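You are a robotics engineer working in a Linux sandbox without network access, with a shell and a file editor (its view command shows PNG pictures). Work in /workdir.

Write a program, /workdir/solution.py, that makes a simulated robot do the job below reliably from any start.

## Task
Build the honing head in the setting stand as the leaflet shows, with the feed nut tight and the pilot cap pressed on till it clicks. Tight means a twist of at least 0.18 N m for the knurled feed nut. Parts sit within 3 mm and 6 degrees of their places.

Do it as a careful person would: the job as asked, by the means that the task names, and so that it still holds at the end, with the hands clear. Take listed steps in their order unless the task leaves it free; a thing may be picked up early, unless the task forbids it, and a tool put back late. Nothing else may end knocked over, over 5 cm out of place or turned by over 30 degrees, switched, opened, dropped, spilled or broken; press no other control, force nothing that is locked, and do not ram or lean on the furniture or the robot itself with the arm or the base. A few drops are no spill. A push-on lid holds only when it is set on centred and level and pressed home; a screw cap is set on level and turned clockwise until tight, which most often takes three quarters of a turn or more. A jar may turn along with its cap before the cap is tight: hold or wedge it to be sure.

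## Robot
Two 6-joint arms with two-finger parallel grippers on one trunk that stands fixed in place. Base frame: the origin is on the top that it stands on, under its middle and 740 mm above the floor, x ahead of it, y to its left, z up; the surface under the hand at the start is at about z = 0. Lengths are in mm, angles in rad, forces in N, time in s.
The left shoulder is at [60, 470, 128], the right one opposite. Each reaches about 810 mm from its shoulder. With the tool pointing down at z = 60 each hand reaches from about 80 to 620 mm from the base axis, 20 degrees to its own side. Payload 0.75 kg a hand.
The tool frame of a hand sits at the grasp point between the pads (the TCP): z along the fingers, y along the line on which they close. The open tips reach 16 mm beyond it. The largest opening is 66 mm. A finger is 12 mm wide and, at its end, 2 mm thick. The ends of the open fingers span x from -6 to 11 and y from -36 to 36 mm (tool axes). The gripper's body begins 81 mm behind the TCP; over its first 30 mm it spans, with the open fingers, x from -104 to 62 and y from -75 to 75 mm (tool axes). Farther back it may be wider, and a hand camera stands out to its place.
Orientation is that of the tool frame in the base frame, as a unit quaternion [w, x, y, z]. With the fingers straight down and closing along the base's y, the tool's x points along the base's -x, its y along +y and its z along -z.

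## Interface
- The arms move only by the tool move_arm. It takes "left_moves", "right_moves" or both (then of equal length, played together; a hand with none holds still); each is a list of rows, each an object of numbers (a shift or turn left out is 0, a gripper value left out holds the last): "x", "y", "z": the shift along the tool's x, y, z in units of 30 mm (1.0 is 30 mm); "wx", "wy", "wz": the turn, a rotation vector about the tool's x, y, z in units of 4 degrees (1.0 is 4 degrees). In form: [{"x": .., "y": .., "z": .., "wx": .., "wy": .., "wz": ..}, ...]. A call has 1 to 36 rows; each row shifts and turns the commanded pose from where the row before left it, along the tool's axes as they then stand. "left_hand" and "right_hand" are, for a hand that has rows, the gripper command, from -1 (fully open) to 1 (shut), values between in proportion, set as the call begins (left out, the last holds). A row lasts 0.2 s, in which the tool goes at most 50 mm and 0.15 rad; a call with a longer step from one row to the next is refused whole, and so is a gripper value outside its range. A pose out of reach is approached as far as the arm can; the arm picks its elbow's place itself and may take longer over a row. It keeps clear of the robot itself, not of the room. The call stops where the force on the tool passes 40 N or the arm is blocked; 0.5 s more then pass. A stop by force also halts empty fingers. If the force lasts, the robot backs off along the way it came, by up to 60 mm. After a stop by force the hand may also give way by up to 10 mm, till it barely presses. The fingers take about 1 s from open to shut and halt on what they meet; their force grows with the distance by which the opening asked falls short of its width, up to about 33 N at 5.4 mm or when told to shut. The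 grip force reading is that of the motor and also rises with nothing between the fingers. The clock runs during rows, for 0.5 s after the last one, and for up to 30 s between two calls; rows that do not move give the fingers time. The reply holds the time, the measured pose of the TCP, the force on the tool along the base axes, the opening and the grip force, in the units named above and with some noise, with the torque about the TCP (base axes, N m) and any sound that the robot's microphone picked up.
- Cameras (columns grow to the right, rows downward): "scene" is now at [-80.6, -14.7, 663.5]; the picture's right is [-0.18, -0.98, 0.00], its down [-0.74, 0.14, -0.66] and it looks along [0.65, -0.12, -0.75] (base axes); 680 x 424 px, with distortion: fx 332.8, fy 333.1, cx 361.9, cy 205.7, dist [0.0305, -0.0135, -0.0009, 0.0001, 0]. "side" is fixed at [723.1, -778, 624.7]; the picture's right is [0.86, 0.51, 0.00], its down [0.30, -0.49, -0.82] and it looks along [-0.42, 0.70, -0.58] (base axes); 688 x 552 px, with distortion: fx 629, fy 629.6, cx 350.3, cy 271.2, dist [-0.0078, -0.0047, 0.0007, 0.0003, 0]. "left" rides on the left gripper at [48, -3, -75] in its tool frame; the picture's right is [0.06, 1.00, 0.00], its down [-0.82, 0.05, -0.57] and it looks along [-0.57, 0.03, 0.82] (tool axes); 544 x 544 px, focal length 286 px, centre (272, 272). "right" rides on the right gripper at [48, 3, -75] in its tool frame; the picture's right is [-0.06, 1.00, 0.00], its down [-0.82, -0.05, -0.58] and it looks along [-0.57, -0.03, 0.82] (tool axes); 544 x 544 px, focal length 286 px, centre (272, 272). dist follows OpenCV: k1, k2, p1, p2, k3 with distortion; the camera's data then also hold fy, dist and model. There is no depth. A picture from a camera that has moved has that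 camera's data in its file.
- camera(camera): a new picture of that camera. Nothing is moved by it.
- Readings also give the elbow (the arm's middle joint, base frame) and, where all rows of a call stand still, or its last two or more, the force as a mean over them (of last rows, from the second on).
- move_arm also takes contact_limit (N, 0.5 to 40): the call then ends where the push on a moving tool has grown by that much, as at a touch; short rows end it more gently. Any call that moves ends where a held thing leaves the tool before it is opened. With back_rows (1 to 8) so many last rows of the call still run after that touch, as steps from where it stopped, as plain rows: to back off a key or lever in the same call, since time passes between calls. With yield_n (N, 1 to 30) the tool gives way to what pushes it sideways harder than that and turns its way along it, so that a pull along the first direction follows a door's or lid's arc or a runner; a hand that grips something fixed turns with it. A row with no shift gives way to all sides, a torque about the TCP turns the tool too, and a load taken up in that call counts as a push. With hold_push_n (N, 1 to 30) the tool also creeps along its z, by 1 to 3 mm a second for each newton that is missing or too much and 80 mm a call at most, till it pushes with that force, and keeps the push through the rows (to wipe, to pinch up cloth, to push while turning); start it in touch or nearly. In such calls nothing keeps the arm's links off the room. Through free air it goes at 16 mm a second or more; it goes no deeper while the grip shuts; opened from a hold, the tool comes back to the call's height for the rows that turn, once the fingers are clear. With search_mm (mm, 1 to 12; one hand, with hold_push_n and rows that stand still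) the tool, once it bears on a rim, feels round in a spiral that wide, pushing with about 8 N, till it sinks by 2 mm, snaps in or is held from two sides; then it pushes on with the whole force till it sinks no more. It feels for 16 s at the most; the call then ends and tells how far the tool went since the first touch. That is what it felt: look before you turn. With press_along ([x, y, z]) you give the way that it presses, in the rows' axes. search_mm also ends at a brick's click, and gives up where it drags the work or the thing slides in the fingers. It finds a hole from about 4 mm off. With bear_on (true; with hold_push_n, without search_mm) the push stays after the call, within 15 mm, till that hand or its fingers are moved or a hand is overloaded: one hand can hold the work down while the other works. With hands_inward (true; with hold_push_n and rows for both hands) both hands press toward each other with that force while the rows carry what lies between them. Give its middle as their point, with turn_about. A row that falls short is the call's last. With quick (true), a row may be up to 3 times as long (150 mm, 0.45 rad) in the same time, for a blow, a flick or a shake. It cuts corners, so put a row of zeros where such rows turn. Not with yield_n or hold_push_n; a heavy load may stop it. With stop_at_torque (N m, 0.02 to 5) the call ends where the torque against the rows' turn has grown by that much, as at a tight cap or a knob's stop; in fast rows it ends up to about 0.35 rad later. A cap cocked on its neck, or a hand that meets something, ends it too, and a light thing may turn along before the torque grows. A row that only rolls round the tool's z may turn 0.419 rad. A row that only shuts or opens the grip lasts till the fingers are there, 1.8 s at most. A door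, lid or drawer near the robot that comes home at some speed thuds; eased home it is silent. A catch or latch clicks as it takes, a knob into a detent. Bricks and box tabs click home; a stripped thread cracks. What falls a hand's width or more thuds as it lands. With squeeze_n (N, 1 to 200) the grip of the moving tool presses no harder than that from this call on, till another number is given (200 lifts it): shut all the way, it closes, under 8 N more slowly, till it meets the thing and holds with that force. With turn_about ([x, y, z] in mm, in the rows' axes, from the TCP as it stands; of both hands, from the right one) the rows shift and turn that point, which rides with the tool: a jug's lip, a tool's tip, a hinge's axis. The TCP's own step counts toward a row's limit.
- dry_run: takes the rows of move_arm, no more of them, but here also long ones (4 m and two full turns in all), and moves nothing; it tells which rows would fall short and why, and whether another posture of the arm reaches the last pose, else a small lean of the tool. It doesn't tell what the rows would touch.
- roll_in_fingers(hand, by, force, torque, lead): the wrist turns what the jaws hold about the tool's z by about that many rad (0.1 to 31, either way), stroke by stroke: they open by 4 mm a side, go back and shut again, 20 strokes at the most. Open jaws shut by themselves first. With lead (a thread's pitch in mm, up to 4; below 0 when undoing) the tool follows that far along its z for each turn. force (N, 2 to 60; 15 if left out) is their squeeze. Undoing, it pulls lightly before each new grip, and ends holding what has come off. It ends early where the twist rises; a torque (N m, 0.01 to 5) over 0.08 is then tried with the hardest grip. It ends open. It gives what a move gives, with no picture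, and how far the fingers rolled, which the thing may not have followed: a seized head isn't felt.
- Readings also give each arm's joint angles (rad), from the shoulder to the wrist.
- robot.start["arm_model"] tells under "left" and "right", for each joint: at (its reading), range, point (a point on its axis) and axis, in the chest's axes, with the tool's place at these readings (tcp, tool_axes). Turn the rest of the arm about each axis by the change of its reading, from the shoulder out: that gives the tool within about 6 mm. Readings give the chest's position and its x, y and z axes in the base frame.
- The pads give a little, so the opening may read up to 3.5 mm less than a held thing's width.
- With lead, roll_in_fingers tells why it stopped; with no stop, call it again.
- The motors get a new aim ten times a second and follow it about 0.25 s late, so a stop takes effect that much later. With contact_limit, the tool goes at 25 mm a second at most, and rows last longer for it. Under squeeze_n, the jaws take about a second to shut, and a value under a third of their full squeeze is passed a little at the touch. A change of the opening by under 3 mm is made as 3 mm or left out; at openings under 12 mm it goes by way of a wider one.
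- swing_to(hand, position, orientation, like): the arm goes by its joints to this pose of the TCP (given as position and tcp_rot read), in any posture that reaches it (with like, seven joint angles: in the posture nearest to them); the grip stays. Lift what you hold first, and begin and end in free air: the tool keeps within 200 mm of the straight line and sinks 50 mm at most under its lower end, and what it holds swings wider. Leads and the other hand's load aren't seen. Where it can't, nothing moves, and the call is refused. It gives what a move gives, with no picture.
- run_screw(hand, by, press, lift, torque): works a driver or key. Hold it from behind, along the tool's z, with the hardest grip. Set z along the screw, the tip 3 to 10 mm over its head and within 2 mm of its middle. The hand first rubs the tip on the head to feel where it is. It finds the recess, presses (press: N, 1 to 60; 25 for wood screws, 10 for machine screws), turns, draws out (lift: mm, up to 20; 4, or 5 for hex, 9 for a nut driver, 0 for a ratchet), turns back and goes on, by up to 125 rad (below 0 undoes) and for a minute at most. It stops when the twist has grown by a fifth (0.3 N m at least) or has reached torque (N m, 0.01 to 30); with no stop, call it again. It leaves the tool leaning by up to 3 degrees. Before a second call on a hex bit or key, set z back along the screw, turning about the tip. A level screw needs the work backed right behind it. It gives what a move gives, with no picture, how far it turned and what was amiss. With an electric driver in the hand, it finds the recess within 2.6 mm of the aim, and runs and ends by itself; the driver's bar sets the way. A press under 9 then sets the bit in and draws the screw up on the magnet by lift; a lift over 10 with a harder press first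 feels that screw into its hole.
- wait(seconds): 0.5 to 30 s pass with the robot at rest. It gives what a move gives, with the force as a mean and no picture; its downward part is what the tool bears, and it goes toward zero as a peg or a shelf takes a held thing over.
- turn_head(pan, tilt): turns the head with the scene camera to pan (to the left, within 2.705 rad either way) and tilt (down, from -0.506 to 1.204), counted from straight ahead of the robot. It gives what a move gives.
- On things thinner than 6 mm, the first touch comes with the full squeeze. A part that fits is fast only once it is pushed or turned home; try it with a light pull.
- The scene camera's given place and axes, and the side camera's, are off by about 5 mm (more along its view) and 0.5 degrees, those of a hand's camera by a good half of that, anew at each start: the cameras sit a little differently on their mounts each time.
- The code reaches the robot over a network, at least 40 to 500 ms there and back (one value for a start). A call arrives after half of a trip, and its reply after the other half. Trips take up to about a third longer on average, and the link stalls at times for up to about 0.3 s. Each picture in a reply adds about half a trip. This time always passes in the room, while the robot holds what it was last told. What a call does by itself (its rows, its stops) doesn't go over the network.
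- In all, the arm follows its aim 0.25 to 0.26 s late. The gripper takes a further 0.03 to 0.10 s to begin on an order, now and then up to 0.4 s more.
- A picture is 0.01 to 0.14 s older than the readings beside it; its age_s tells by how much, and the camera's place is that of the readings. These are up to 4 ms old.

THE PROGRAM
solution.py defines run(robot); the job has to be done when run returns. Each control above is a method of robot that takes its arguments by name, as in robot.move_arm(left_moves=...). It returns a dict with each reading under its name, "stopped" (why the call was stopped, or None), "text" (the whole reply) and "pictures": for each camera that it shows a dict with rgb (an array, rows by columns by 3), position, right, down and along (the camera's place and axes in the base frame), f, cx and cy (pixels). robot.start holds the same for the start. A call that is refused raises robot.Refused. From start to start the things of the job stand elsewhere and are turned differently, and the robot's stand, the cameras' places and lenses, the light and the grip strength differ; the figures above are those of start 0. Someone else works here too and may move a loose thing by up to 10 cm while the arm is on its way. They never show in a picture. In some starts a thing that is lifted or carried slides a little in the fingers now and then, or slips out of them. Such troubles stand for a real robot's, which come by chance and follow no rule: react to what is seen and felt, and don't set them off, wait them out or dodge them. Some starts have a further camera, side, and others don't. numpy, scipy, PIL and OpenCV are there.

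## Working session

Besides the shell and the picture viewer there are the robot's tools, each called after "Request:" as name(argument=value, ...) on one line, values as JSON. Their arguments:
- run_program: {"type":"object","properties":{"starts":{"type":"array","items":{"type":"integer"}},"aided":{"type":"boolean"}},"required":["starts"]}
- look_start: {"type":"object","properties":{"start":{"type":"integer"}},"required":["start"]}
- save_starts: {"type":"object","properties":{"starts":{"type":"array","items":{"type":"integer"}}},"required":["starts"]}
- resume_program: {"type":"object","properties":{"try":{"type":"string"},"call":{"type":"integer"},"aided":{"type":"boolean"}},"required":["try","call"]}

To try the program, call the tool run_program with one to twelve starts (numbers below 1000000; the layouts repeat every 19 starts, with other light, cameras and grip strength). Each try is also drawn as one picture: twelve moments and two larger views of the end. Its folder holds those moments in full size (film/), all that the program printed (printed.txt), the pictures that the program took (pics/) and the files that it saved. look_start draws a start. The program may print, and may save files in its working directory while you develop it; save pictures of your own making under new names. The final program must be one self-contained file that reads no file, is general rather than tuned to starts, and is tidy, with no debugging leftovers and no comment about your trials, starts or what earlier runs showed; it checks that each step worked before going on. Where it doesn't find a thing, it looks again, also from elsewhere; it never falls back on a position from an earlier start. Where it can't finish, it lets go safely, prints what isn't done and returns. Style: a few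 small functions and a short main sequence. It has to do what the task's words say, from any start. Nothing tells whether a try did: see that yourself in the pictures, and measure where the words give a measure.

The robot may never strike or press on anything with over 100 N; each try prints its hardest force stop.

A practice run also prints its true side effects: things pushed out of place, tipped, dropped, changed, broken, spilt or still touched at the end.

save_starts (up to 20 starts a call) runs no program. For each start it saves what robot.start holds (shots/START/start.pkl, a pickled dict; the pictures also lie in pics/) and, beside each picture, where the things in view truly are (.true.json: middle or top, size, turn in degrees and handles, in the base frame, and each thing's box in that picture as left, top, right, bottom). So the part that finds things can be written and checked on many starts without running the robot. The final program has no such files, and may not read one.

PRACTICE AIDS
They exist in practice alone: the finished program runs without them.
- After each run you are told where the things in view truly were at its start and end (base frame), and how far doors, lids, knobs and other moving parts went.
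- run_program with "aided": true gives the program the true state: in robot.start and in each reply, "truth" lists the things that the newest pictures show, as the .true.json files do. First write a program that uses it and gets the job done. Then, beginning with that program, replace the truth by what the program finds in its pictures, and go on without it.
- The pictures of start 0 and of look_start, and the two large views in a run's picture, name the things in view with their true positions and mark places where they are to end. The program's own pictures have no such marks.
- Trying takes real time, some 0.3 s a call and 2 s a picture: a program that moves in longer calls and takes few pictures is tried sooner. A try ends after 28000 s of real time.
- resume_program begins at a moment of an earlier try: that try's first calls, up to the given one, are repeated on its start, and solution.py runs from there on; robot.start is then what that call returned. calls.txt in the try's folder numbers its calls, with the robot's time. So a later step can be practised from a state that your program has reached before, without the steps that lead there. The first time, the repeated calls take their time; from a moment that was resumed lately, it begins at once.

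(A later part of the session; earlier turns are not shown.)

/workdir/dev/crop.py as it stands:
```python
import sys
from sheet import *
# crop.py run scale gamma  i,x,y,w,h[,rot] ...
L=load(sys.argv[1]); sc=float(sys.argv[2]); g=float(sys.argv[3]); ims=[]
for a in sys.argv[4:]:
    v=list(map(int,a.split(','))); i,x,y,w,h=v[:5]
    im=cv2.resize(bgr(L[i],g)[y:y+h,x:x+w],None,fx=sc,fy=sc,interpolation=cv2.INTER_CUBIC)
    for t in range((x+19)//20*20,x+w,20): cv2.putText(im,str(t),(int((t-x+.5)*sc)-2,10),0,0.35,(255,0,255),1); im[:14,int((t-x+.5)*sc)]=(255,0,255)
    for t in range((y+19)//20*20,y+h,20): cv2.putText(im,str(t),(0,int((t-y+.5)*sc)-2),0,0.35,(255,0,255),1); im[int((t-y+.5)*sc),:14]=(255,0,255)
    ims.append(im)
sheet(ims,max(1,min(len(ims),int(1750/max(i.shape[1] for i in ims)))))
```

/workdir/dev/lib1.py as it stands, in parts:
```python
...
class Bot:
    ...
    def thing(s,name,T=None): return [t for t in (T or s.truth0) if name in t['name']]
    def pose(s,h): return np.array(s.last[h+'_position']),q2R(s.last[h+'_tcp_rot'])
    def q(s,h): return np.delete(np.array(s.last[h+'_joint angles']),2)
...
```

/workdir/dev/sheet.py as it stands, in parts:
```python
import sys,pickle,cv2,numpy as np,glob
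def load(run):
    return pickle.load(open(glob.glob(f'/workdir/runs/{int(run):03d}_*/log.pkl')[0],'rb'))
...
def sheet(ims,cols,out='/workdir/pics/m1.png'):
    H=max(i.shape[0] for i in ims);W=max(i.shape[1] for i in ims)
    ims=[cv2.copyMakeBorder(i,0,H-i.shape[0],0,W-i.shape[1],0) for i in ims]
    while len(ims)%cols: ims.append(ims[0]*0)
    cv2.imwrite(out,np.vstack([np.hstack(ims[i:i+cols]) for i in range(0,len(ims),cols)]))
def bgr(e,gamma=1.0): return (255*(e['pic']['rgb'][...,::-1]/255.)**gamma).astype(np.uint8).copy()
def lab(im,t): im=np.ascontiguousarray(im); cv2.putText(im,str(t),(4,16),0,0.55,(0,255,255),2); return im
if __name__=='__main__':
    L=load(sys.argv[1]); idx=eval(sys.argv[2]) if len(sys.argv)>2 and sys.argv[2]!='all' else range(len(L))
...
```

Request:
run_program(starts=[7,6], aided=true)

```text
start 7: the program ran to its end; ended at 244 s after 158 calls; force stops 0; side effects: none; picture: runs/005_start7/film.png
truly, at the start (base frame, mm): head body middle [242.0, 136.0, 78.0], turned -26.0 degrees; honing stone middle [340.0, 215.0, 37.0], turned 180.0 degrees; honing stone middle [340.0, 165.0, 37.0], turned 180.0 degrees; honing stone middle [340.0, 115.0, 37.0], turned 180.0 degrees; honing stone middle [340.0, 65.0, 37.0], turned 180.0 degrees; expander cone middle [303.0, -224.0, 25.0], turned 0.0 degrees; retaining cup middle [168.0, -127.0, 8.0], turned 48.0 degrees; feed spring middle [383.0, -8.0, 9.0], turned -107.0 degrees; thrust washer middle [450.0, -400.0, 21.0], turned -90.0 degrees; knurled feed nut middle [165.0, -362.0, 7.0], turned 88.0 degrees; pilot cap middle [486.0, -133.0, 9.0], turned -171.0 degrees; leaflet middle [678.0, 21.0, 133.0], turned -92.0 degrees
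truly, at the end (base frame, mm): head body middle [242.0, 136.0, 78.0], turned -26.0 degrees; honing stone middle [340.0, 215.0, 37.0], turned 180.0 degrees; honing stone middle [340.0, 165.0, 37.0], turned 180.0 degrees; honing stone middle [340.0, 115.0, 37.0], turned 180.0 degrees; honing stone middle [340.0, 65.0, 37.0], turned 180.0 degrees; expander cone middle [303.0, -224.0, 25.0], turned 0.0 degrees; retaining cup middle [168.0, -127.0, 8.0], turned 48.0 degrees; feed spring middle [383.0, -8.0, 9.0], turned -107.0 degrees; thrust washer middle [450.0, -400.0, 21.0], turned -90.0 degrees; knurled feed nut middle [165.0, -362.0, 7.0], turned 88.0 degrees; pilot cap middle [486.0, -133.0, 9.0], turned -171.0 degrees

start 6: the program ran to its end; ended at 106 s after 71 calls; force stops 0; side effects: head body is still touched; picture: runs/005_start6/film.png
truly, at the start (base frame, mm): head body middle [200.0, 168.0, 78.0], turned 166.0 degrees; honing stone middle [290.0, 215.0, 37.0], turned -180.0 degrees; honing stone middle [290.0, 165.0, 37.0], turned -180.0 degrees; honing stone middle [290.0, 115.0, 37.0], turned -180.0 degrees; honing stone middle [290.0, 65.0, 37.0], turned -180.0 degrees; expander cone middle [361.0, -22.0, 25.0], turned 8.0 degrees; retaining cup middle [326.0, -194.0, 8.0], turned 35.0 degrees; feed spring middle [469.0, -240.0, 9.0], turned -51.0 degrees; thrust washer middle [400.0, -400.0, 21.0], turned -90.0 degrees; knurled feed nut middle [256.0, -269.0, 7.0], turned -27.0 degrees; pilot cap middle [349.0, -487.0, 9.0], turned 98.0 degrees; leaflet middle [639.0, 19.0, 133.0], turned -96.0 degrees
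truly, at the end (base frame, mm): head body middle [199.0, 164.0, 78.0], turned 166.0 degrees; honing stone middle [290.0, 215.0, 37.0], turned -180.0 degrees; honing stone middle [290.0, 165.0, 37.0], turned -180.0 degrees; honing stone middle [290.0, 115.0, 37.0], turned -180.0 degrees; honing stone middle [290.0, 65.0, 37.0], turned -180.0 degrees; expander cone middle [361.0, -22.0, 25.0], turned 8.0 degrees; retaining cup middle [326.0, -194.0, 8.0], turned 35.0 degrees; feed spring middle [469.0, -240.0, 9.0], turned -51.0 degrees; thrust washer middle [400.0, -400.0, 21.0], turned -90.0 degrees; knurled feed nut middle [256.0, -269.0, 7.0], turned -27.0 degrees; pilot cap middle [349.0, -487.0, 9.0], turned 98.0 degrees; leaflet middle [639.0, 19.0, 133.0], turned -96.0 degrees
```

```bash
cd /workdir; sed -i 's|^def load(run):|def load(run):\n    if "_" in str(run):\n        a,b=str(run).split("_"); return pickle.load(open(f"/workdir/runs/{int(a):03d}_start{b}/log.pkl","rb"))|' dev/sheet.py; grep -hE 'skip|fail' runs/005*/log.txt | cut -c1-200; python3 dev/sheet.py 5_6 all 0.5; cp pics/m1.png pics/m2.png; cd dev; python3 - <<'EOF'
from sheet import *
L=load('5_7'); ims=[]
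for i,e in enumerate(L):
    im=bgr(e,0.8)
    if e['name'] in('stand','strip'): im=cv2.resize(im[:400,72:472],(200,200),interpolation=cv2.INTER_AREA)
    else: im=im[100:300,172:372]
    ims.append(lab(im,f"{i} {e['name']}"))
sheet(ims,8)
EOF
```

```text
skip nut 45.80692945510238 20 125
fail nut 75.80692945510238 25 125 Refused('it found no way there; nothing moved')
skip spring 55.04128645632246 80 120
```

View /workdir/pics/m1.png

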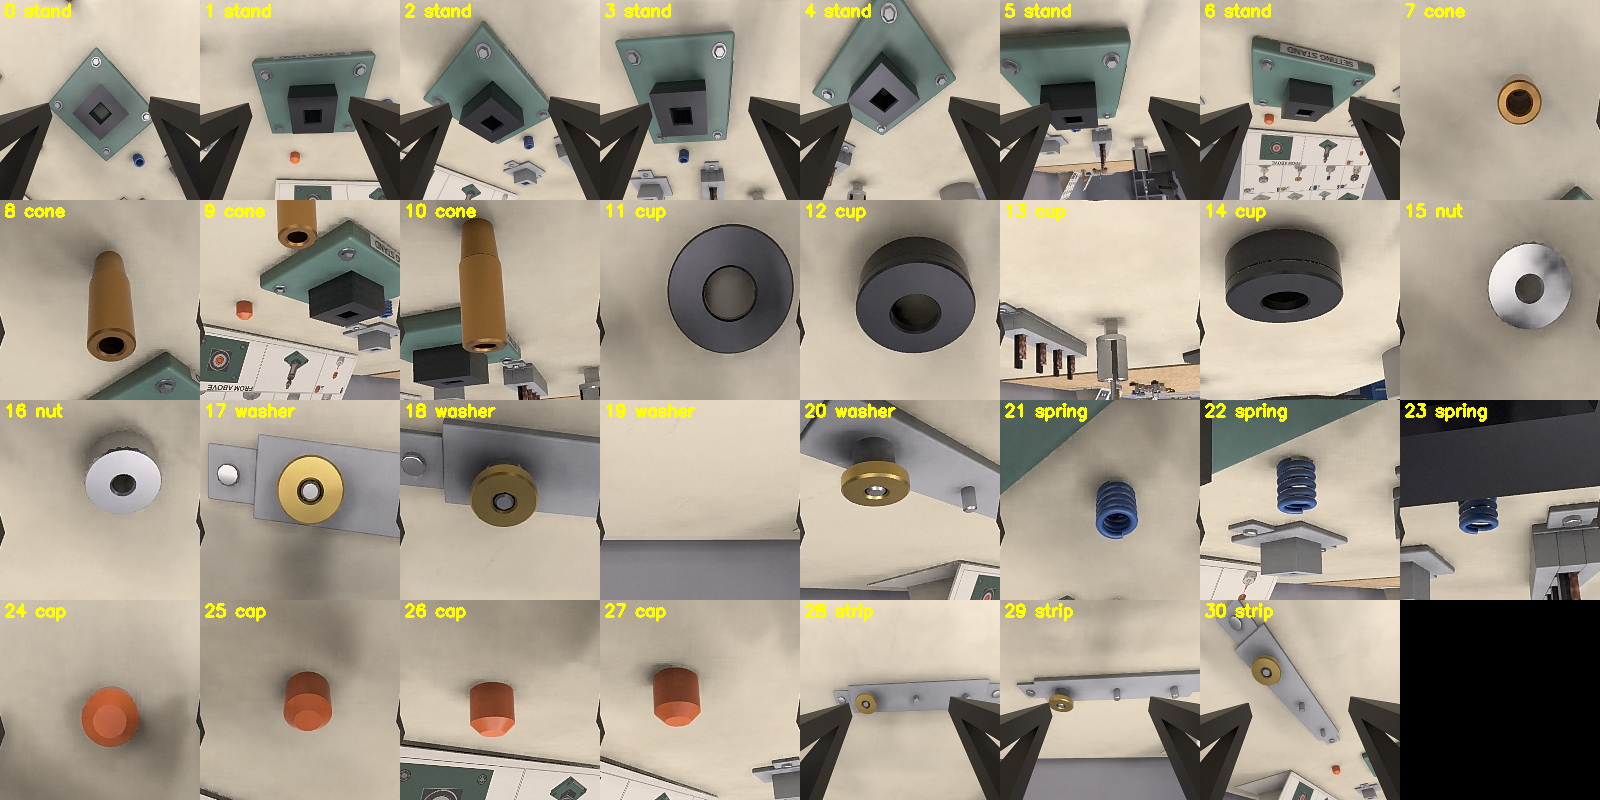

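View /workdir/pics/m2.png

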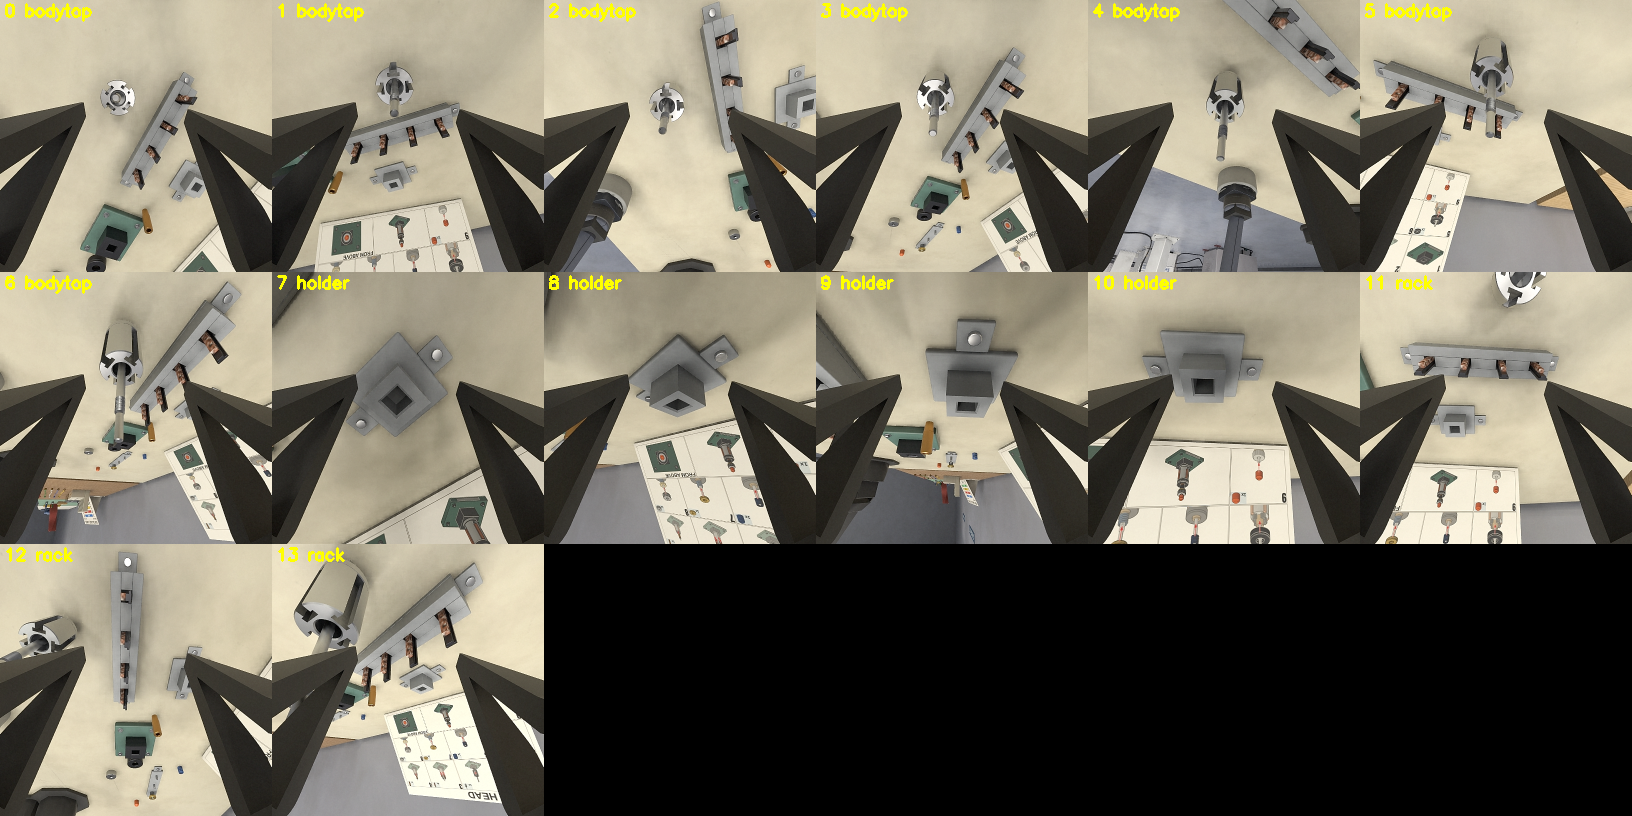

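```bash
cd /workdir/dev; python3 crop.py 5_6 5.5 0.9 0,190,150,90,90 3,195,140,90,100 6,190,120,100,110; cp ../pics/m1.png ../pics/m2.png; python3 crop.py 5_7 2.4 0.55 0,160,80,220,250 1,160,90,270,190 6,160,60,270,190
```

```text
(no output)
```

View /workdir/pics/m2.png

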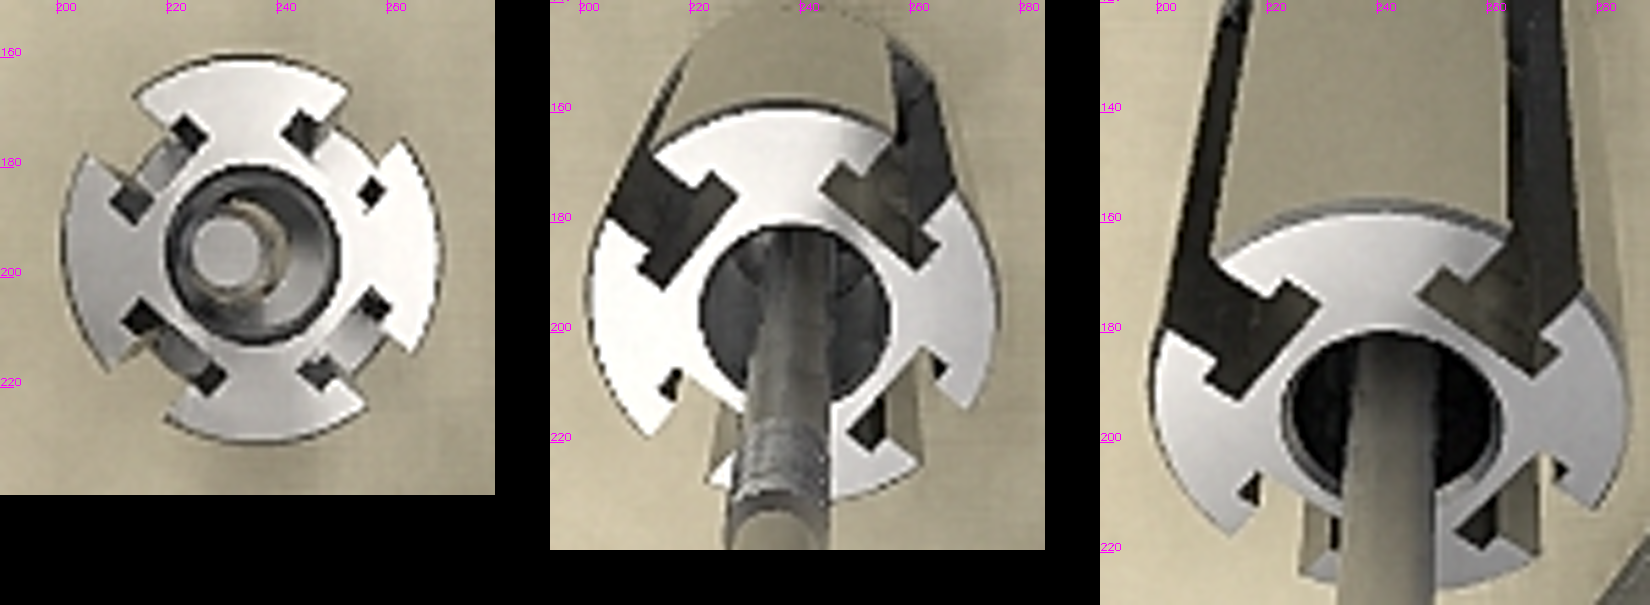

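View /workdir/pics/m1.png

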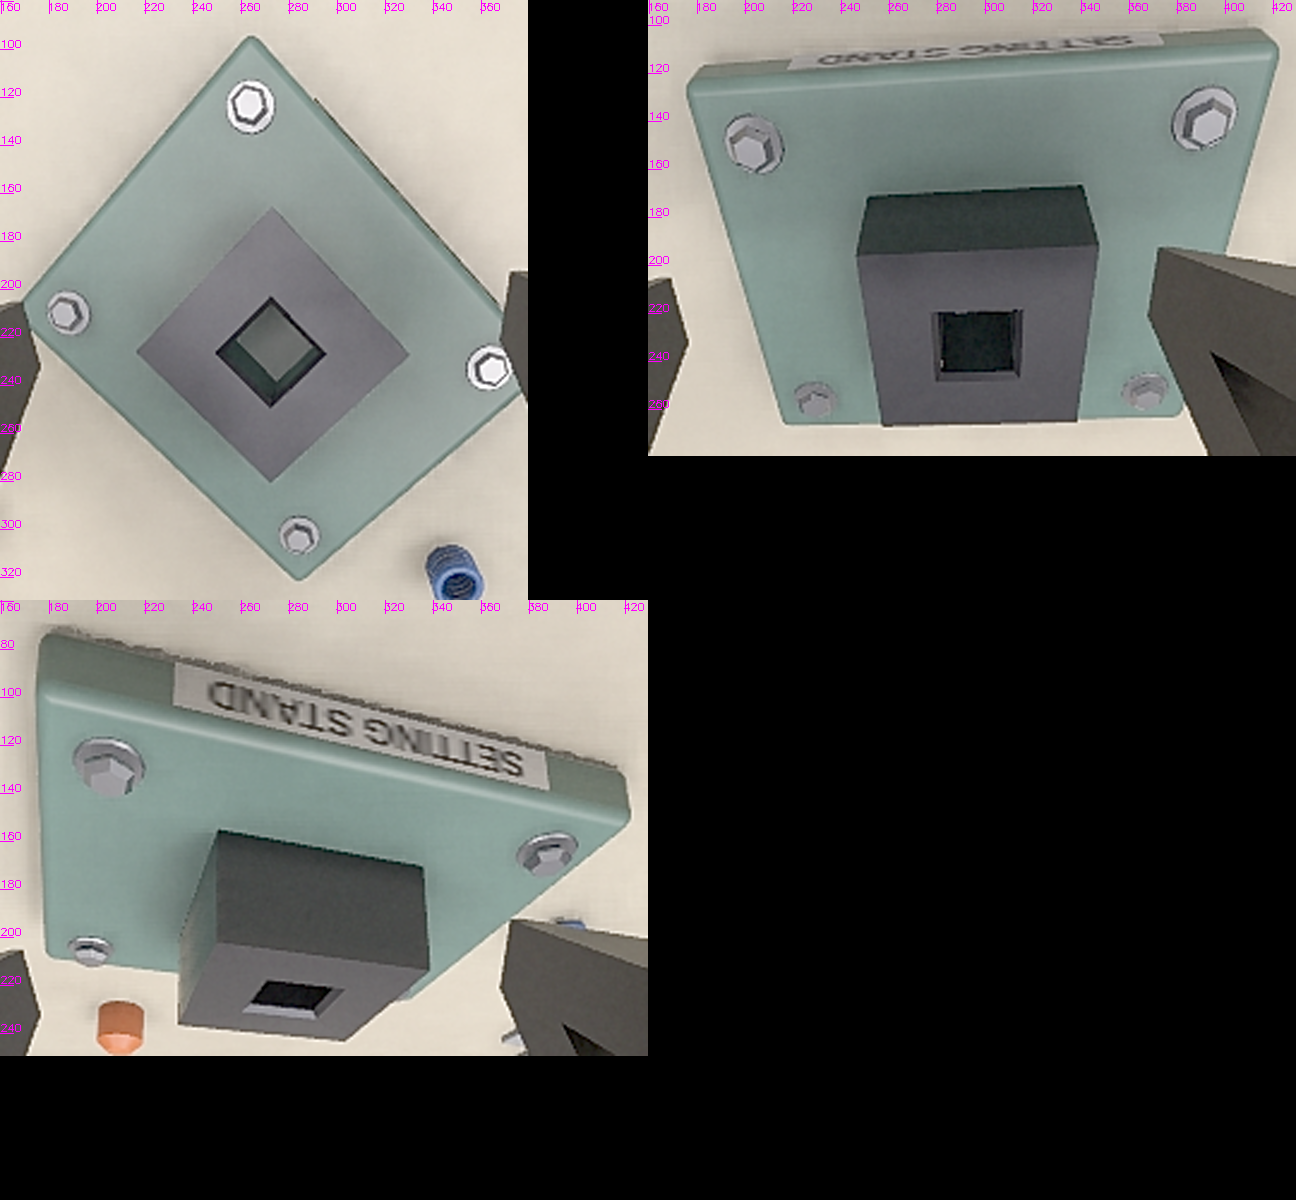

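```bash
cd /workdir/dev
cat > vis.py <<'EOF'
import numpy as np, cv2
from scipy.spatial.transform import Rotation
from scipy.spatial import ConvexHull, cKDTree
def rv(v): return cv2.Rodrigues(np.asarray(v,float))[0]
def lg(R): return Rotation.from_matrix(R).as_rotvec()
def frame(p=(0,0,0),R=np.eye(3)):
    T=np.eye(4); T[:3,:3]=R; T[:3,3]=p; return T
def inv(T): return frame(-T[:3,:3].T@T[:3,3],T[:3,:3].T)
def app(T,P): return np.asarray(P,float)@T[:3,:3].T+T[:3,3]
def twist(v): return frame(v[:3],rv(v[3:]))
def untwist(T): return np.r_[T[:3,3],lg(T[:3,:3])]
def yawed(p,a): return frame(p,rv([0,0,a]))

class Shape:
    def __init__(s,step=1.5):
        s.step=step; s.pts=np.zeros((0,3)); s.tan=np.zeros((0,3)); s.flanks=[]; s.solids=[]; s.tag=[]; s.ne=0; s.counts=None
    def line(s,a,b):
        a,b=np.array(a,float),np.array(b,float); L=np.linalg.norm(b-a); n=s.count(max(1,round((L-1)/s.step)))
        t=(b-a)/L; u=0.5+(np.arange(n)+0.5)/n*(L-1)
        s.add(a+u[:,None]*t,np.tile(t,(n,1))); return s
    def count(s,n):
        if Shape.replay is not None: return next(Shape.replay)
        Shape.rec.append(n); return n
    replay=None; rec=[]
    def add(s,p,t): s.pts=np.r_[s.pts,p]; s.tan=np.r_[s.tan,t]
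    def chain(s,xy,z,closed=True):
        for i in range(len(xy)-(not closed)): s.line([*xy[i],z],[*xy[(i+1)%len(xy)],z])
        return s
    def ring(s,r,z,c=(0,0),a0=0,a1=2*np.pi):
        n=s.count(max(6,round(r*(a1-a0)/s.step))); a=a0+(np.arange(n)+0.5)/n*(a1-a0)
        s.add(np.c_[c[0]+r*np.cos(a),c[1]+r*np.sin(a),np.full(n,z)],np.c_[-np.sin(a),np.cos(a),np.zeros(n)]); return s
    def solid(s,P):
        eq=ConvexHull(P).equations; _,i=np.unique(np.round(eq,5),axis=0,return_index=True); s.solids.append(eq[i]); return s
    def box(s,x0,x1,y0,y1,z0,z1,edges='tbv'):
        xy=[(x0,y0),(x1,y0),(x1,y1),(x0,y1)]
        if 't' in edges: s.chain(xy,z1)
        if 'b' in edges: s.chain(xy,z0)
        if 'v' in edges:
            for p in xy: s.line([*p,z0],[*p,z1])
        return s.solid([[*p,z] for p in xy for z in (z0,z1)])
    def rod(s,r0,r1,z0,z1,edges='tbv',c=(0,0)):
        if 't' in edges: s.ring(r1,z1,c)
        if 'b' in edges: s.ring(r0,z0,c)
        if 'v' in edges: s.flanks.append((c,r0,r1,z0,z1,s.count(max(1,round((z1-z0)/s.step)))))
        a=np.arange(24)*np.pi/12
        return s.solid([[c[0]+r*np.cos(t),c[1]+r*np.sin(t),z] for r,z in((r0,z0),(r1,z1)) for t in a])
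    def outline(s,eye):
        P,T=[s.pts],[s.tan]
        for c,r0,r1,z0,z1,n in s.flanks:
            d=eye[:2]-c; k=(r1-r0)/(z1-z0); cosv=(r0+k*(eye[2]-z0))/max(np.hypot(*d),1e-6)
            for sg in (1,-1):
                a=np.arctan2(d[1],d[0])+sg*np.arccos(np.clip(cosv,-1,1)); u=(np.arange(n)+0.5)/n
                e=np.array([np.cos(a),np.sin(a),0]); t=e*k+[0,0,1]
                P.append(np.array([*c,z0])+e*r0+u[:,None]*(z1-z0)*t); T.append(np.tile(t/np.linalg.norm(t)*(abs(cosv)<0.97),(n,1)))
        return np.vstack(P),np.vstack(T)
    def hides(s,P,eye,shrink=0.12):
        out=np.zeros(len(P),bool); D=eye-P
        for eq in s.solids:
            a=P@eq[:,:3].T+eq[:,3]+shrink; b=D@eq[:,:3].T; b[np.abs(b)<1e-9]=1e-9; t=-a/b
            out|=np.maximum(np.where(b<0,t,-1).max(1),0)<np.minimum(np.where(b>0,t,2).min(1),1)
        return out

class View:
    def __init__(s,pic):
        s.rgb=pic['rgb']; s.pic=pic
        u,_,vt=np.linalg.svd(np.c_[pic['right'],pic['down'],pic['along']]); s.read=frame(pic['position'],u@vt)
        s.f=pic['f']; s.c=np.array([pic['cx'],pic['cy']])-0.5
        img=s.rgb.astype(np.float32)
        if 'dist' in pic:
            K=np.array([[pic['f'],0,s.c[0]],[0,pic['fy'],s.c[1]],[0,0,1]]); K2=K.copy(); K2[1,1]=s.f
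            img=cv2.undistort(img,K,np.asarray(pic['dist'],float),None,K2)
        s.img=img; g=cv2.GaussianBlur(img,(0,0),0.6)
        s.gx=cv2.Scharr(g,-1,1,0)/32; s.gy=cv2.Scharr(g,-1,0,1)/32
    def px(s,P): return P[...,:2]/P[...,2:]*s.f+s.c
    def edges(s,uv,n,reach):
        t=np.arange(-reach,reach+0.01,0.5); g=0
        for side in (-1,0,1):
            m=(uv[:,None]+n[:,None]*t[None,:,None]+side*n[:,None,::-1]*[1,-1]).astype(np.float32)
            g=g+cv2.remap(s.gx,m,None,cv2.INTER_CUBIC)*n[:,None,:1]+cv2.remap(s.gy,m,None,cv2.INTER_CUBIC)*n[:,None,1:]
        return t,np.sqrt((g*g).mean(-1))/3

def visible(view,scene,k,crowd=1.8):
    """scene: list of (shape, T_cam_obj). Returns mask, points, uv, normals for item k"""
    shape,T=scene[k]; P,Tn=shape.outline(inv(T)[:3,3]); Pc=app(T,P); tc=Tn@T[:3,:3].T
    uv=view.px(Pc); d=view.px(Pc+0.1*tc)-uv; L=np.linalg.norm(d,axis=1); H,W=view.img.shape[:2]
    ok=(Pc[:,2]>20)&(L>0.025*view.f/np.maximum(Pc[:,2],20))&(uv>4).all(1)&(uv<[W-5,H-5]).all(1)
    n=d[:,::-1]*[1,-1]/np.maximum(L,1e-9)[:,None]
    for j,(sh,Tj) in enumerate(scene):
        i=np.flatnonzero(ok); Ti=inv(Tj); ok[i]=~sh.hides(app(Ti,Pc[i]),Ti[:3,3],0.12 if j==k else -0.7)
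    i=np.flatnonzero(ok)
    if len(i)>1 and crowd:
        pr=cKDTree(uv[i]).query_pairs(3.0,output_type='ndarray'); a,b=i[pr[:,0]],i[pr[:,1]]
        off=np.abs(((uv[a]-uv[b])*n[a]).sum(1)); bad=(off>0.6)&(off<crowd)&(np.abs((n[a]*n[b]).sum(1))>0.9)
        ok[a[bad]]=False; ok[b[bad]]=False
    return ok,P,uv,n
def match(view,uv,n,sigma,floor=1.5):
    t,g=view.edges(uv,n,np.ceil(2.5*sigma+1))
    peak=(g[:,1:-1]>=g[:,:-2])&(g[:,1:-1]>g[:,2:])&(g[:,1:-1]>floor)
    score=np.where(peak,np.minimum(g[:,1:-1],25)*np.exp(-0.5*(t[1:-1]/sigma)**2),0); j=score.argmax(1); r=np.arange(len(j))
    a,b,c=g[r,j],g[r,j+1],g[r,j+2]
    return t[j+1]+0.25*(a-c)/np.minimum(a-2*b+c,-1e-6),np.where(score[r,j]>0,b/(b+5),0)
def draw(view,scene,ks,sc=3,box=None,gamma=0.7):
    us=[]
    for k in ks:
        ok,P,uv,n=visible(view,scene,k,0); us.append(uv[ok])
    u=np.vstack(us); H,W=view.img.shape[:2]
    if box is None:
        lo=np.maximum(u.min(0)-10,0).astype(int); hi=np.minimum(u.max(0)+10,[W,H]).astype(int)
    else: lo,hi=np.array(box[:2]),np.array(box[2:])
    if sc>50: sc=sc/(hi-lo).max()
    im=(255*(np.clip(view.img[lo[1]:hi[1],lo[0]:hi[0],::-1],0,255)/255)**gamma).astype(np.uint8)
    im=cv2.resize(im,None,fx=sc,fy=sc,interpolation=cv2.INTER_CUBIC)
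    for uu,col in zip(us,[(0,0,255),(0,255,0),(255,0,255),(255,255,0)]*9):
        for p in (uu-lo+0.5)*sc-0.5: cv2.circle(im,(int(p[0]*16),int(p[1]*16)),14,col,-1,cv2.LINE_AA,4)
    return im
EOF
cat > pnp.py <<'EOF'
from vis import *
from sheet import load
from scipy.optimize import least_squares
np.set_printoptions(precision=2, suppress=True, linewidth=170)
L=load('5_7')
# hand-picked corners on the stand
def pts(d):
    bx,by,z1,z0,px,py,s=d
    return dict(A=[-bx,-by,z1],B=[-bx,by,z1],C=[bx,by,z1],D=[bx,-by,z1],a=[-bx,-by,z0],b=[-bx,by,z0],s1=[-s,-s,z1],s2=[-s,s,z1],s3=[s,s,z1],s4=[s,-s,z1],
      p1=[-px,-py,z0],p2=[-px,py,z0],p3=[px,py,z0],p4=[px,-py,z0])
obs={0:dict(A=(273,86+81),B=(330,227),C=(272,281),D=(216,227),s1=(272.5,203.5),s2=(295.5,227.5),s3=(272.5,250),s4=(249.5,227),p1=(264,93),p3=(284,324),p4=(168,208)),
1:dict(A=(247,196),B=(347.5,191),C=(338.5,265),D=(257.5,267),a=(251.5,172),b=(340.5,167),s1=(278,219.5),s2=(315.5,218),s3=(315,247),s4=(280,248),p1=(175,126),p2=(423,109),p3=(381,263),p4=(216,266)),
6:dict(A=(242,202),B=(339,214),C=(303.5,243.5),D=(233.5,236.5),a=(250.5,155.5),b=(336,171),s1=(272,218),s2=(303.5,221.5),s3=(293,232.5),s4=(260,229),p1=(174,99),p2=(423,149),p4=(178,207))}
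def res(x):
    P=pts(x[:7]); r=[]
    for n,(i,o) in enumerate(obs.items()):
        v=View(L[i]['pic']); C=v.read@twist(x[7+6*n:13+6*n]*[1,1,1,.01,.01,.01])
        for k,u in o.items(): r+=list(v.px(app(inv(C),np.array(P[k])+[350,-100,0]))-u)
        r+=list(x[7+6*n:13+6*n]/20)
    return np.r_[r,(x[3]-12)*3]
s=least_squares(res,np.r_[25,25,36,12,50,55,10,np.zeros(18)])
print(s.x[:7]); print(s.x[7:].reshape(3,6)); print(np.abs(s.fun).max())
EOF
python3 pnp.py
```

```text
[23.47 23.84 38.13 12.   48.39 58.44  9.55]
[[18.91 -8.92  3.94  2.99 -7.91 -1.07]
 [-1.26 -9.83 -3.03 -1.35 -3.63 -1.79]
 [ 8.33 -3.05 -4.87 -3.23 -2.85 -1.87]]
6.041750231665048
```

```bash
cd /workdir/dev; cat > geo.py <<'EOF'
from vis import *
from sheet import load,sheet,lab
np.set_printoptions(precision=2, suppress=True, linewidth=170)
def coarse(view,scene,k,reach=40,rots=(0,)):
    """2D shift search of the outline; returns pixel shift"""
    ok,P,uv,n=visible(view,scene,k,0); uv,n=uv[ok],n[ok]
    i=np.arange(0,len(uv),max(1,len(uv)//150)); uv,n=uv[i],n[i]
    pad=reach+2; S=np.zeros((2*reach+1,)*2)
    gx=cv2.copyMakeBorder(view.gx,pad,pad,pad,pad,0); gy=cv2.copyMakeBorder(view.gy,pad,pad,pad,pad,0)
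    for (u,v),nn in zip(np.round(uv).astype(int),n):
        sl=np.s_[v+2:v+2*reach+3,u+2:u+2*reach+3]
        a=np.linalg.norm(gx[sl]*nn[0]+gy[sl]*nn[1],axis=-1); b=np.linalg.norm(gx[sl]*nn[1]-gy[sl]*nn[0],axis=-1)
        e=np.maximum(a-b,0); S+=e/(e+8)
    S=cv2.GaussianBlur(S,(0,0),1.2); y,x=np.unravel_index(S.argmax(),S.shape)
    return np.array([x-reach,y-reach]),S.max()/len(uv)
def shift(view,T,d):
    z=T[2,3]; return frame([d[0]*z/view.f,d[1]*z/view.f,0])@T
def calib(build,d0,free,views,Ts,sig=(4,3,2,2,1.5,1,1,1,1),psig=(10,0.05),fixdims=2):
    """build(d)->Shape; Ts: T_cam_obj for each view"""
    d=dict(d0); Ts=[T.copy() for T in Ts]; T0=[T.copy() for T in Ts]
    for it,sg in enumerate(sig):
        Shape.replay=None; Shape.rec=[]; sh=build(d); rec=list(Shape.rec); fr=free if it>=fixdims else []
        alts=[]
        for k in fr:
            Shape.replay=iter(rec); alts.append(build({**d,k:d[k]+0.01}))
        Shape.replay=None
        N=len(fr)+6*len(views); H=np.zeros((N,N)); g=np.zeros(N); rms=[]
        for vi,(v,T) in enumerate(zip(views,Ts)):
            ok,P,uv,n=visible(v,[(sh,T)],0); r,w=match(v,uv[ok],n[ok],sg); P=P[ok]; n=n[ok]; uv=uv[ok]
            w=w/(1+(r/(0.4*sg))**2); J=np.zeros((len(r),N)); eye=inv(T)[:3,3]
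            for j,a in enumerate(alts): J[:,j]=((v.px(app(T,a.outline(eye)[0][ok]))-uv)*n).sum(1)/0.01
            o=len(fr)+6*vi
            for j in range(6): J[:,o+j]=((v.px(app(T@twist(np.eye(6)[j]*1e-4),P))-uv)*n).sum(1)/1e-4
            H+=J.T@(J*w[:,None]); g+=J.T@(w*r); rms.append(np.sqrt((w*r*r).sum()/w.sum()))
            pw=1/np.repeat(psig,3)**2; H[o:o+6,o:o+6]+=np.diag(pw); g[o:o+6]+=pw*untwist(inv(T)@T0[vi])
        for j,k in enumerate(fr): H[j,j]+=0.3; g[j]+=0.3*(d0[k]-d[k])
        x=np.linalg.solve(H,g)
        for j,k in enumerate(fr): d[k]+=x[j]
        for vi in range(len(views)): Ts[vi]=Ts[vi]@twist(x[len(fr)+6*vi:][:6])
    sd=np.sqrt(np.diag(np.linalg.inv(H)))*0.5
    print('  '.join('%s %.2f(%.2f)'%(k,d[k],sd[j]) for j,k in enumerate(fr)),'rms',np.array(rms))
    return d,Ts
def stand(d):
    s=Shape(); b=d['b']; s.box(-b,b,-b,b,d['z0'],d['z1']); k=d['s']
    s.chain([(-k,-k),(k,-k),(k,k),(-k,k)],d['z1'])
    px,py=d['px'],d['py']
    s.box(-px,px,-py,py,d['zb'],d['zt'],'bv')
    s.chain([(-px,-py),(px,-py),(px,py),(-px,py)],d['zt'])
    for x in(-1,1):
        for y in (-1,1): s.ring(d['wr'],d['wz'],(x*d['wx'],y*d['wy'])); s.rod(5,5,12,d['wz']+4,'',(x*d['wx'],y*d['wy']))
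    return s
if __name__=='__main__':
    L=load('5_7'); V=[View(L[i]['pic']) for i in range(7)]
    d=dict(b=24,z0=12,z1=38,s=9.6,px=49.5,py=59.5,zb=0,zt=11.3,wr=7,wz=13,wx=38,wy=48)
    Ts=[]
    for v in V:
        T=inv(v.read)@frame([350,-100,0]); sft,sc=coarse(v,[(stand(d),T)],0); print(sft,sc); Ts.append(shift(v,T,sft))
    d,Ts=calib(stand,d,[k for k in d if k not in('b','z0')],V,Ts)
    for v,T in zip(V,Ts):
        C=frame([350,-100,0])@inv(T); print(C[:3,3]-v.read[:3,3],np.degrees(lg(C[:3,:3]@v.read[:3,:3].T)))
    sheet([draw(v,[(stand(d),T)],[0],540) for v,T in list(zip(V,Ts))[:7:1] if 1][1:],3)
EOF
time python3 geo.py
```

```text
[-8 23] 0.416051242417937
[14 12] 0.3258010327356449
[-16  20] 0.2948301602692863
[-37  12] 0.35111898956152243
[-40 -34] 0.24540218024237997
[-40  -6] 0.16976831697782466
[-7 -1] 0.44029405520127507
z1 37.45(0.07)  s 9.82(0.03)  px 49.59(0.04)  py 59.87(0.04)  zb -1.07(0.07)  zt 9.50(0.06)  wr 6.20(0.03)  wz 12.37(0.09)  wx 38.00(0.05)  wy 47.84(0.05) rms [0.39 0.27 0.3  0.35 0.28 0.52 0.37]
[-8.83  4.9  -3.38] [-3.32  1.32 -1.05]
[-9.28  0.24 -4.27] [-2.54 -0.34 -0.81]
[-13.85   4.68  -3.72] [-2.53 -0.08 -0.24]
[-17.43   6.19  -0.97] [-3.48  0.61 -0.1 ]
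[-23.77 -10.3   19.15] [-0.25 -0.08 -0.08]
[-16.33  -0.99   9.2 ] [-0.89  2.75  0.89]
[-4.81  5.14 -1.04] [-0.83 -1.27 -0.51]
real	0m1.609s
user	0m2.233s
sys	0m0.165s
```

View /workdir/pics/m1.png

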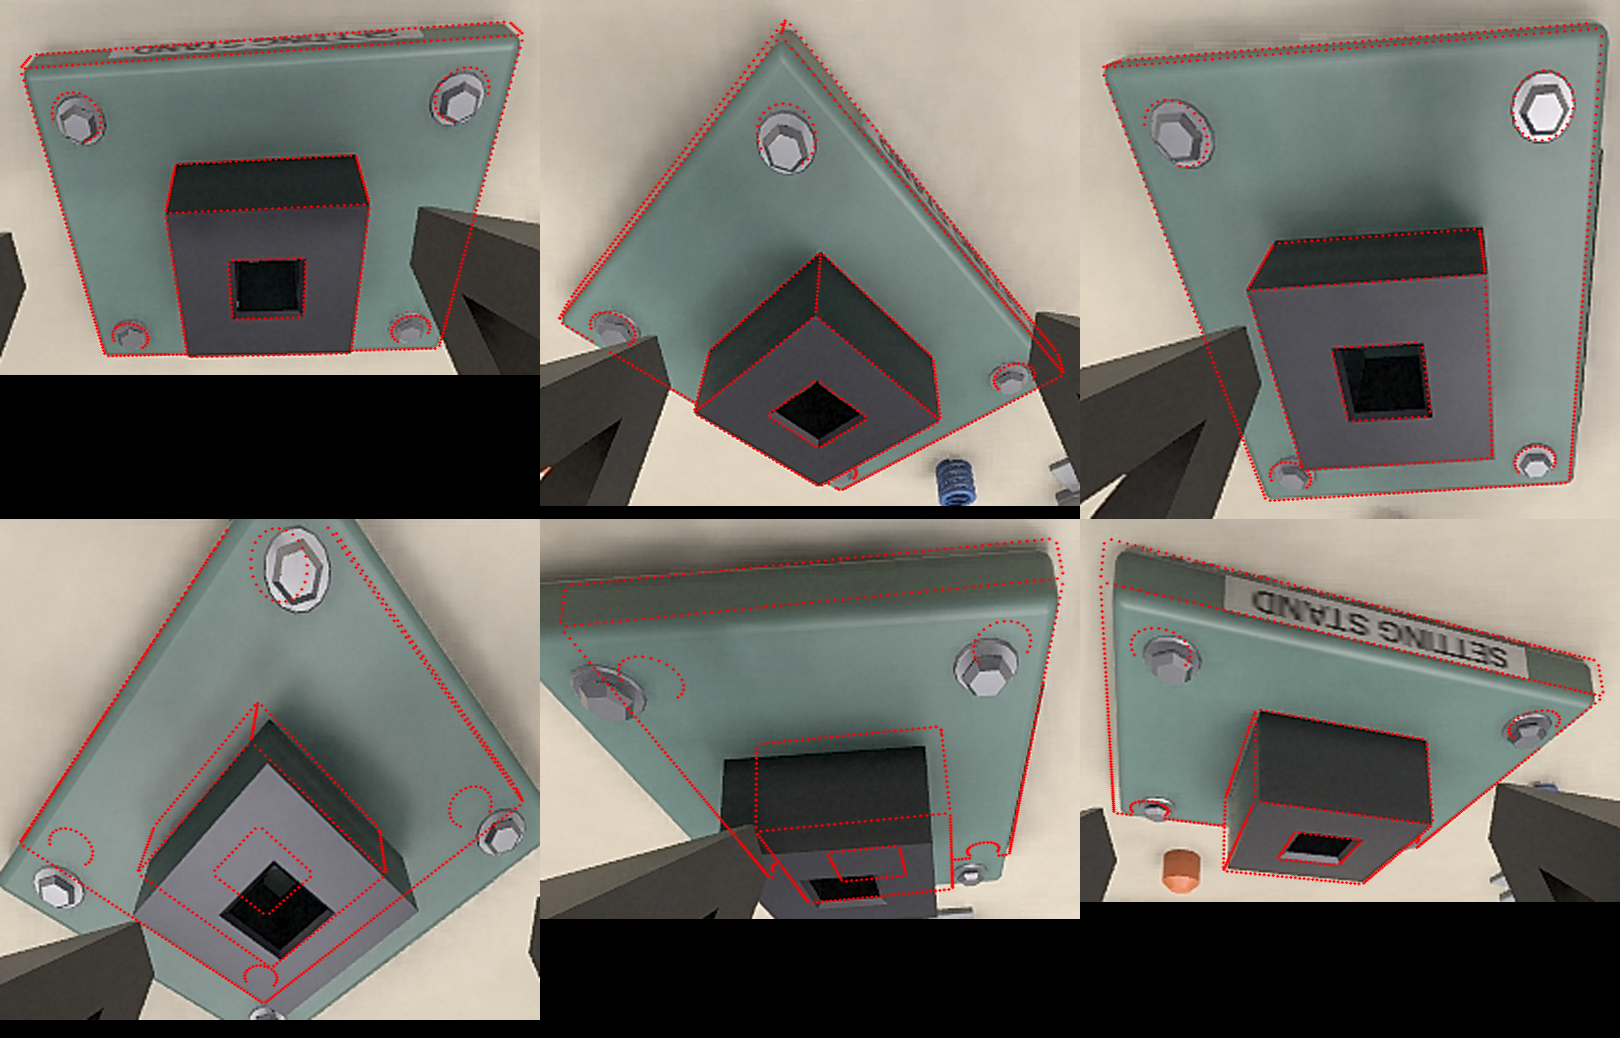

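```bash
cd /workdir/dev; python3 - <<'EOF'
s=open('vis.py').read()
s=s.replace("""        if 'v' in edges: s.flanks.append((c,r0,r1,z0,z1,s.count(max(1,round((z1-z0)/s.step)))))
""","""        if 'v' in edges: s.flank((*c,z0),(*c,z1),r0,r1)
""")
a=s.index("    def outline(s,eye):"); b=s.index("    def hides")
s=s[:a]+'''    def flank(s,a,b,r0,r1):
        a,b=np.array(a,float),np.array(b,float); L=np.linalg.norm(b-a); n=s.count(max(1,round(L/s.step)))
        s.flanks.append((a,(b-a)/L,r0,(r1-r0)/L,(np.arange(n)+0.5)/n*L)); return s
    def outline(s,eye):
        P,T=[s.pts],[s.tan]
        for a,u,r0,k,at in s.flanks:
            h=(eye-a)@u; e=eye-a-h*u; d=max(np.linalg.norm(e),1e-6); c=np.clip((r0+k*h)/d,-1,1)
            for sg in (1,-1):
                n=(c*e+sg*np.sqrt(1-c*c)*np.cross(u,e))/d; t=u+k*n
                P.append(a+n*r0+at[:,None]*t); T.append(np.tile(t*(abs(c)<0.97),(len(at),1)))
        return np.vstack(P),np.vstack(T)
'''+s[b:]
open('vis.py','w').write(s)
s=open('geo.py').read()
a=s.index("def stand(d):")
s=s[:a]+'''def refine(v,sh,T,sig=(6,4,3,2,1.5,1),psig=(10,0.05),others=()):
    T0=T.copy()
    for sg in sig:
        ok,P,uv,n=visible(v,[(sh,T)]+list(others),0); r,w0=match(v,uv[ok],n[ok],sg); P=P[ok]; n=n[ok]; uv=uv[ok]
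        w=w0/(1+(r/(0.6*sg))**2); J=np.stack([((v.px(app(T@twist(np.eye(6)[j]*1e-4),P))-uv)*n).sum(1)/1e-4 for j in range(6)],1)
        pw=sg**2/np.repeat(psig,3)**2*5
        T=T@twist(np.linalg.solve(J.T@(J*w[:,None])+np.diag(pw),J.T@(w*r)+pw*untwist(inv(T)@T0)))
    return T,(w0*np.exp(-0.5*(r/0.7)**2)).mean()
def find(v,sh,T,reach=60,tries=8,spread=(6,0.04)):
    rng=np.random.default_rng(0); best=(None,-1)
    for i in range(tries):
        t=rng.normal(size=6)*np.repeat(spread,3)*(i>0); T1=T@twist(t)
        d,_=coarse(v,[(sh,T1)],0,reach); c=refine(v,sh,shift(v,T1,d))
        if c[1]>best[1]: best=c
    return best
def camerr(V,Ts,W):
    for v,T in zip(V,Ts):
        C=W@inv(T); print('   ',C[:3,3]-v.read[:3,3],np.degrees(lg(C[:3,:3]@v.read[:3,:3].T)))
def stand(d):
    s=Shape(); b=d['b']; s.box(-b,b,-b,b,d['z0'],d['z1']); k=d['s']
    s.chain([(-k,-k),(k,-k),(k,k),(-k,k)],d['z1'])
    r=d['r']; px,py=d['px']-r,d['py']-r; c=[(-px,-py),(px,-py),(px,py),(-px,py)]
    for i in range(4):
        s.flank((*c[i],d['z0']-r),(*c[i-1],d['z0']-r),r,r); s.flank((*c[i],d['zb']+r),(*c[i-1],d['zb']+r),r,r)
    dirs=np.array([(x,y,z) for x in(-1,0,1) for y in (-1,0,1) for z in (-1,0,1) if x or y or z],float); dirs/=np.linalg.norm(dirs,axis=1)[:,None]
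    s.solid(np.vstack([np.array([*p,z])+dirs*r for p in c for z in (d['z0']-r,d['zb']+r)]))
    for x in(-1,1):
        for y in (-1,1): s.ring(d['wr'],d['wz'],(x*d['wx'],y*d['wy'])); s.rod(4.5,4.5,12,d['wz']+4,'',(x*d['wx'],y*d['wy']))
    return s
'''
open('geo.py','w').write(s)
EOF
cat > g1.py <<'EOF'
from geo import *
L=load('5_7'); V=[View(L[i]['pic']) for i in range(7)]
d=dict(b=24,z0=12,z1=37,s=9.7,px=50,py=60,zb=0,r=2,wr=6.5,wz=13,wx=38,wy=48)
W=frame([350,-100,0]); R=[find(v,stand(d),inv(v.read)@W,80) for v in V]; print([round(r[1],2) for r in R]); Ts=[r[0] for r in R]
d,Ts=calib(stand,d,[k for k in d if k not in('py','z0')],V,Ts,fixdims=0,sig=(3,3,2,2,2,1.5,1,1,1,1))
camerr(V,Ts,W)
sheet([draw(v,[(stand(d),T)],[0],420) for v,T in list(zip(V,Ts))[3:]],4)
EOF
time python3 g1.py
```

```text
[np.float64(0.62), np.float64(0.51), np.float64(0.52), np.float64(0.49), np.float64(0.35), np.float64(0.34), np.float64(0.51)]
b 24.05(0.01)  z1 38.11(0.05)  s 9.83(0.02)  px 50.26(0.02)  zb -0.34(0.12)  r 2.69(0.07)  wr 5.95(0.02)  wz 13.39(0.07)  wx 37.10(0.03)  wy 47.08(0.03) rms [0.18 0.19 0.23 0.22 0.28 0.4  0.21]
    [-16.38   5.14  -4.49] [-3.37 -1.24 -1.05]
    [-11.    -0.13  -4.36] [-2.44 -0.96 -0.73]
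    [-14.25   3.98  -2.81] [-2.38 -0.09 -0.16]
    [-19.1    5.72  -2.64] [-2.92 -0.36 -0.23]
    [-27.54   4.95  22.96] [-3.83 -1.58 -0.14]
    [-23.38  -5.21  -9.08] [1.84 0.69 1.2 ]
    [-9.17  3.41  0.46] [-0.84 -1.74 -0.58]
real	0m14.011s
user	0m15.157s
sys	0m0.223s
```

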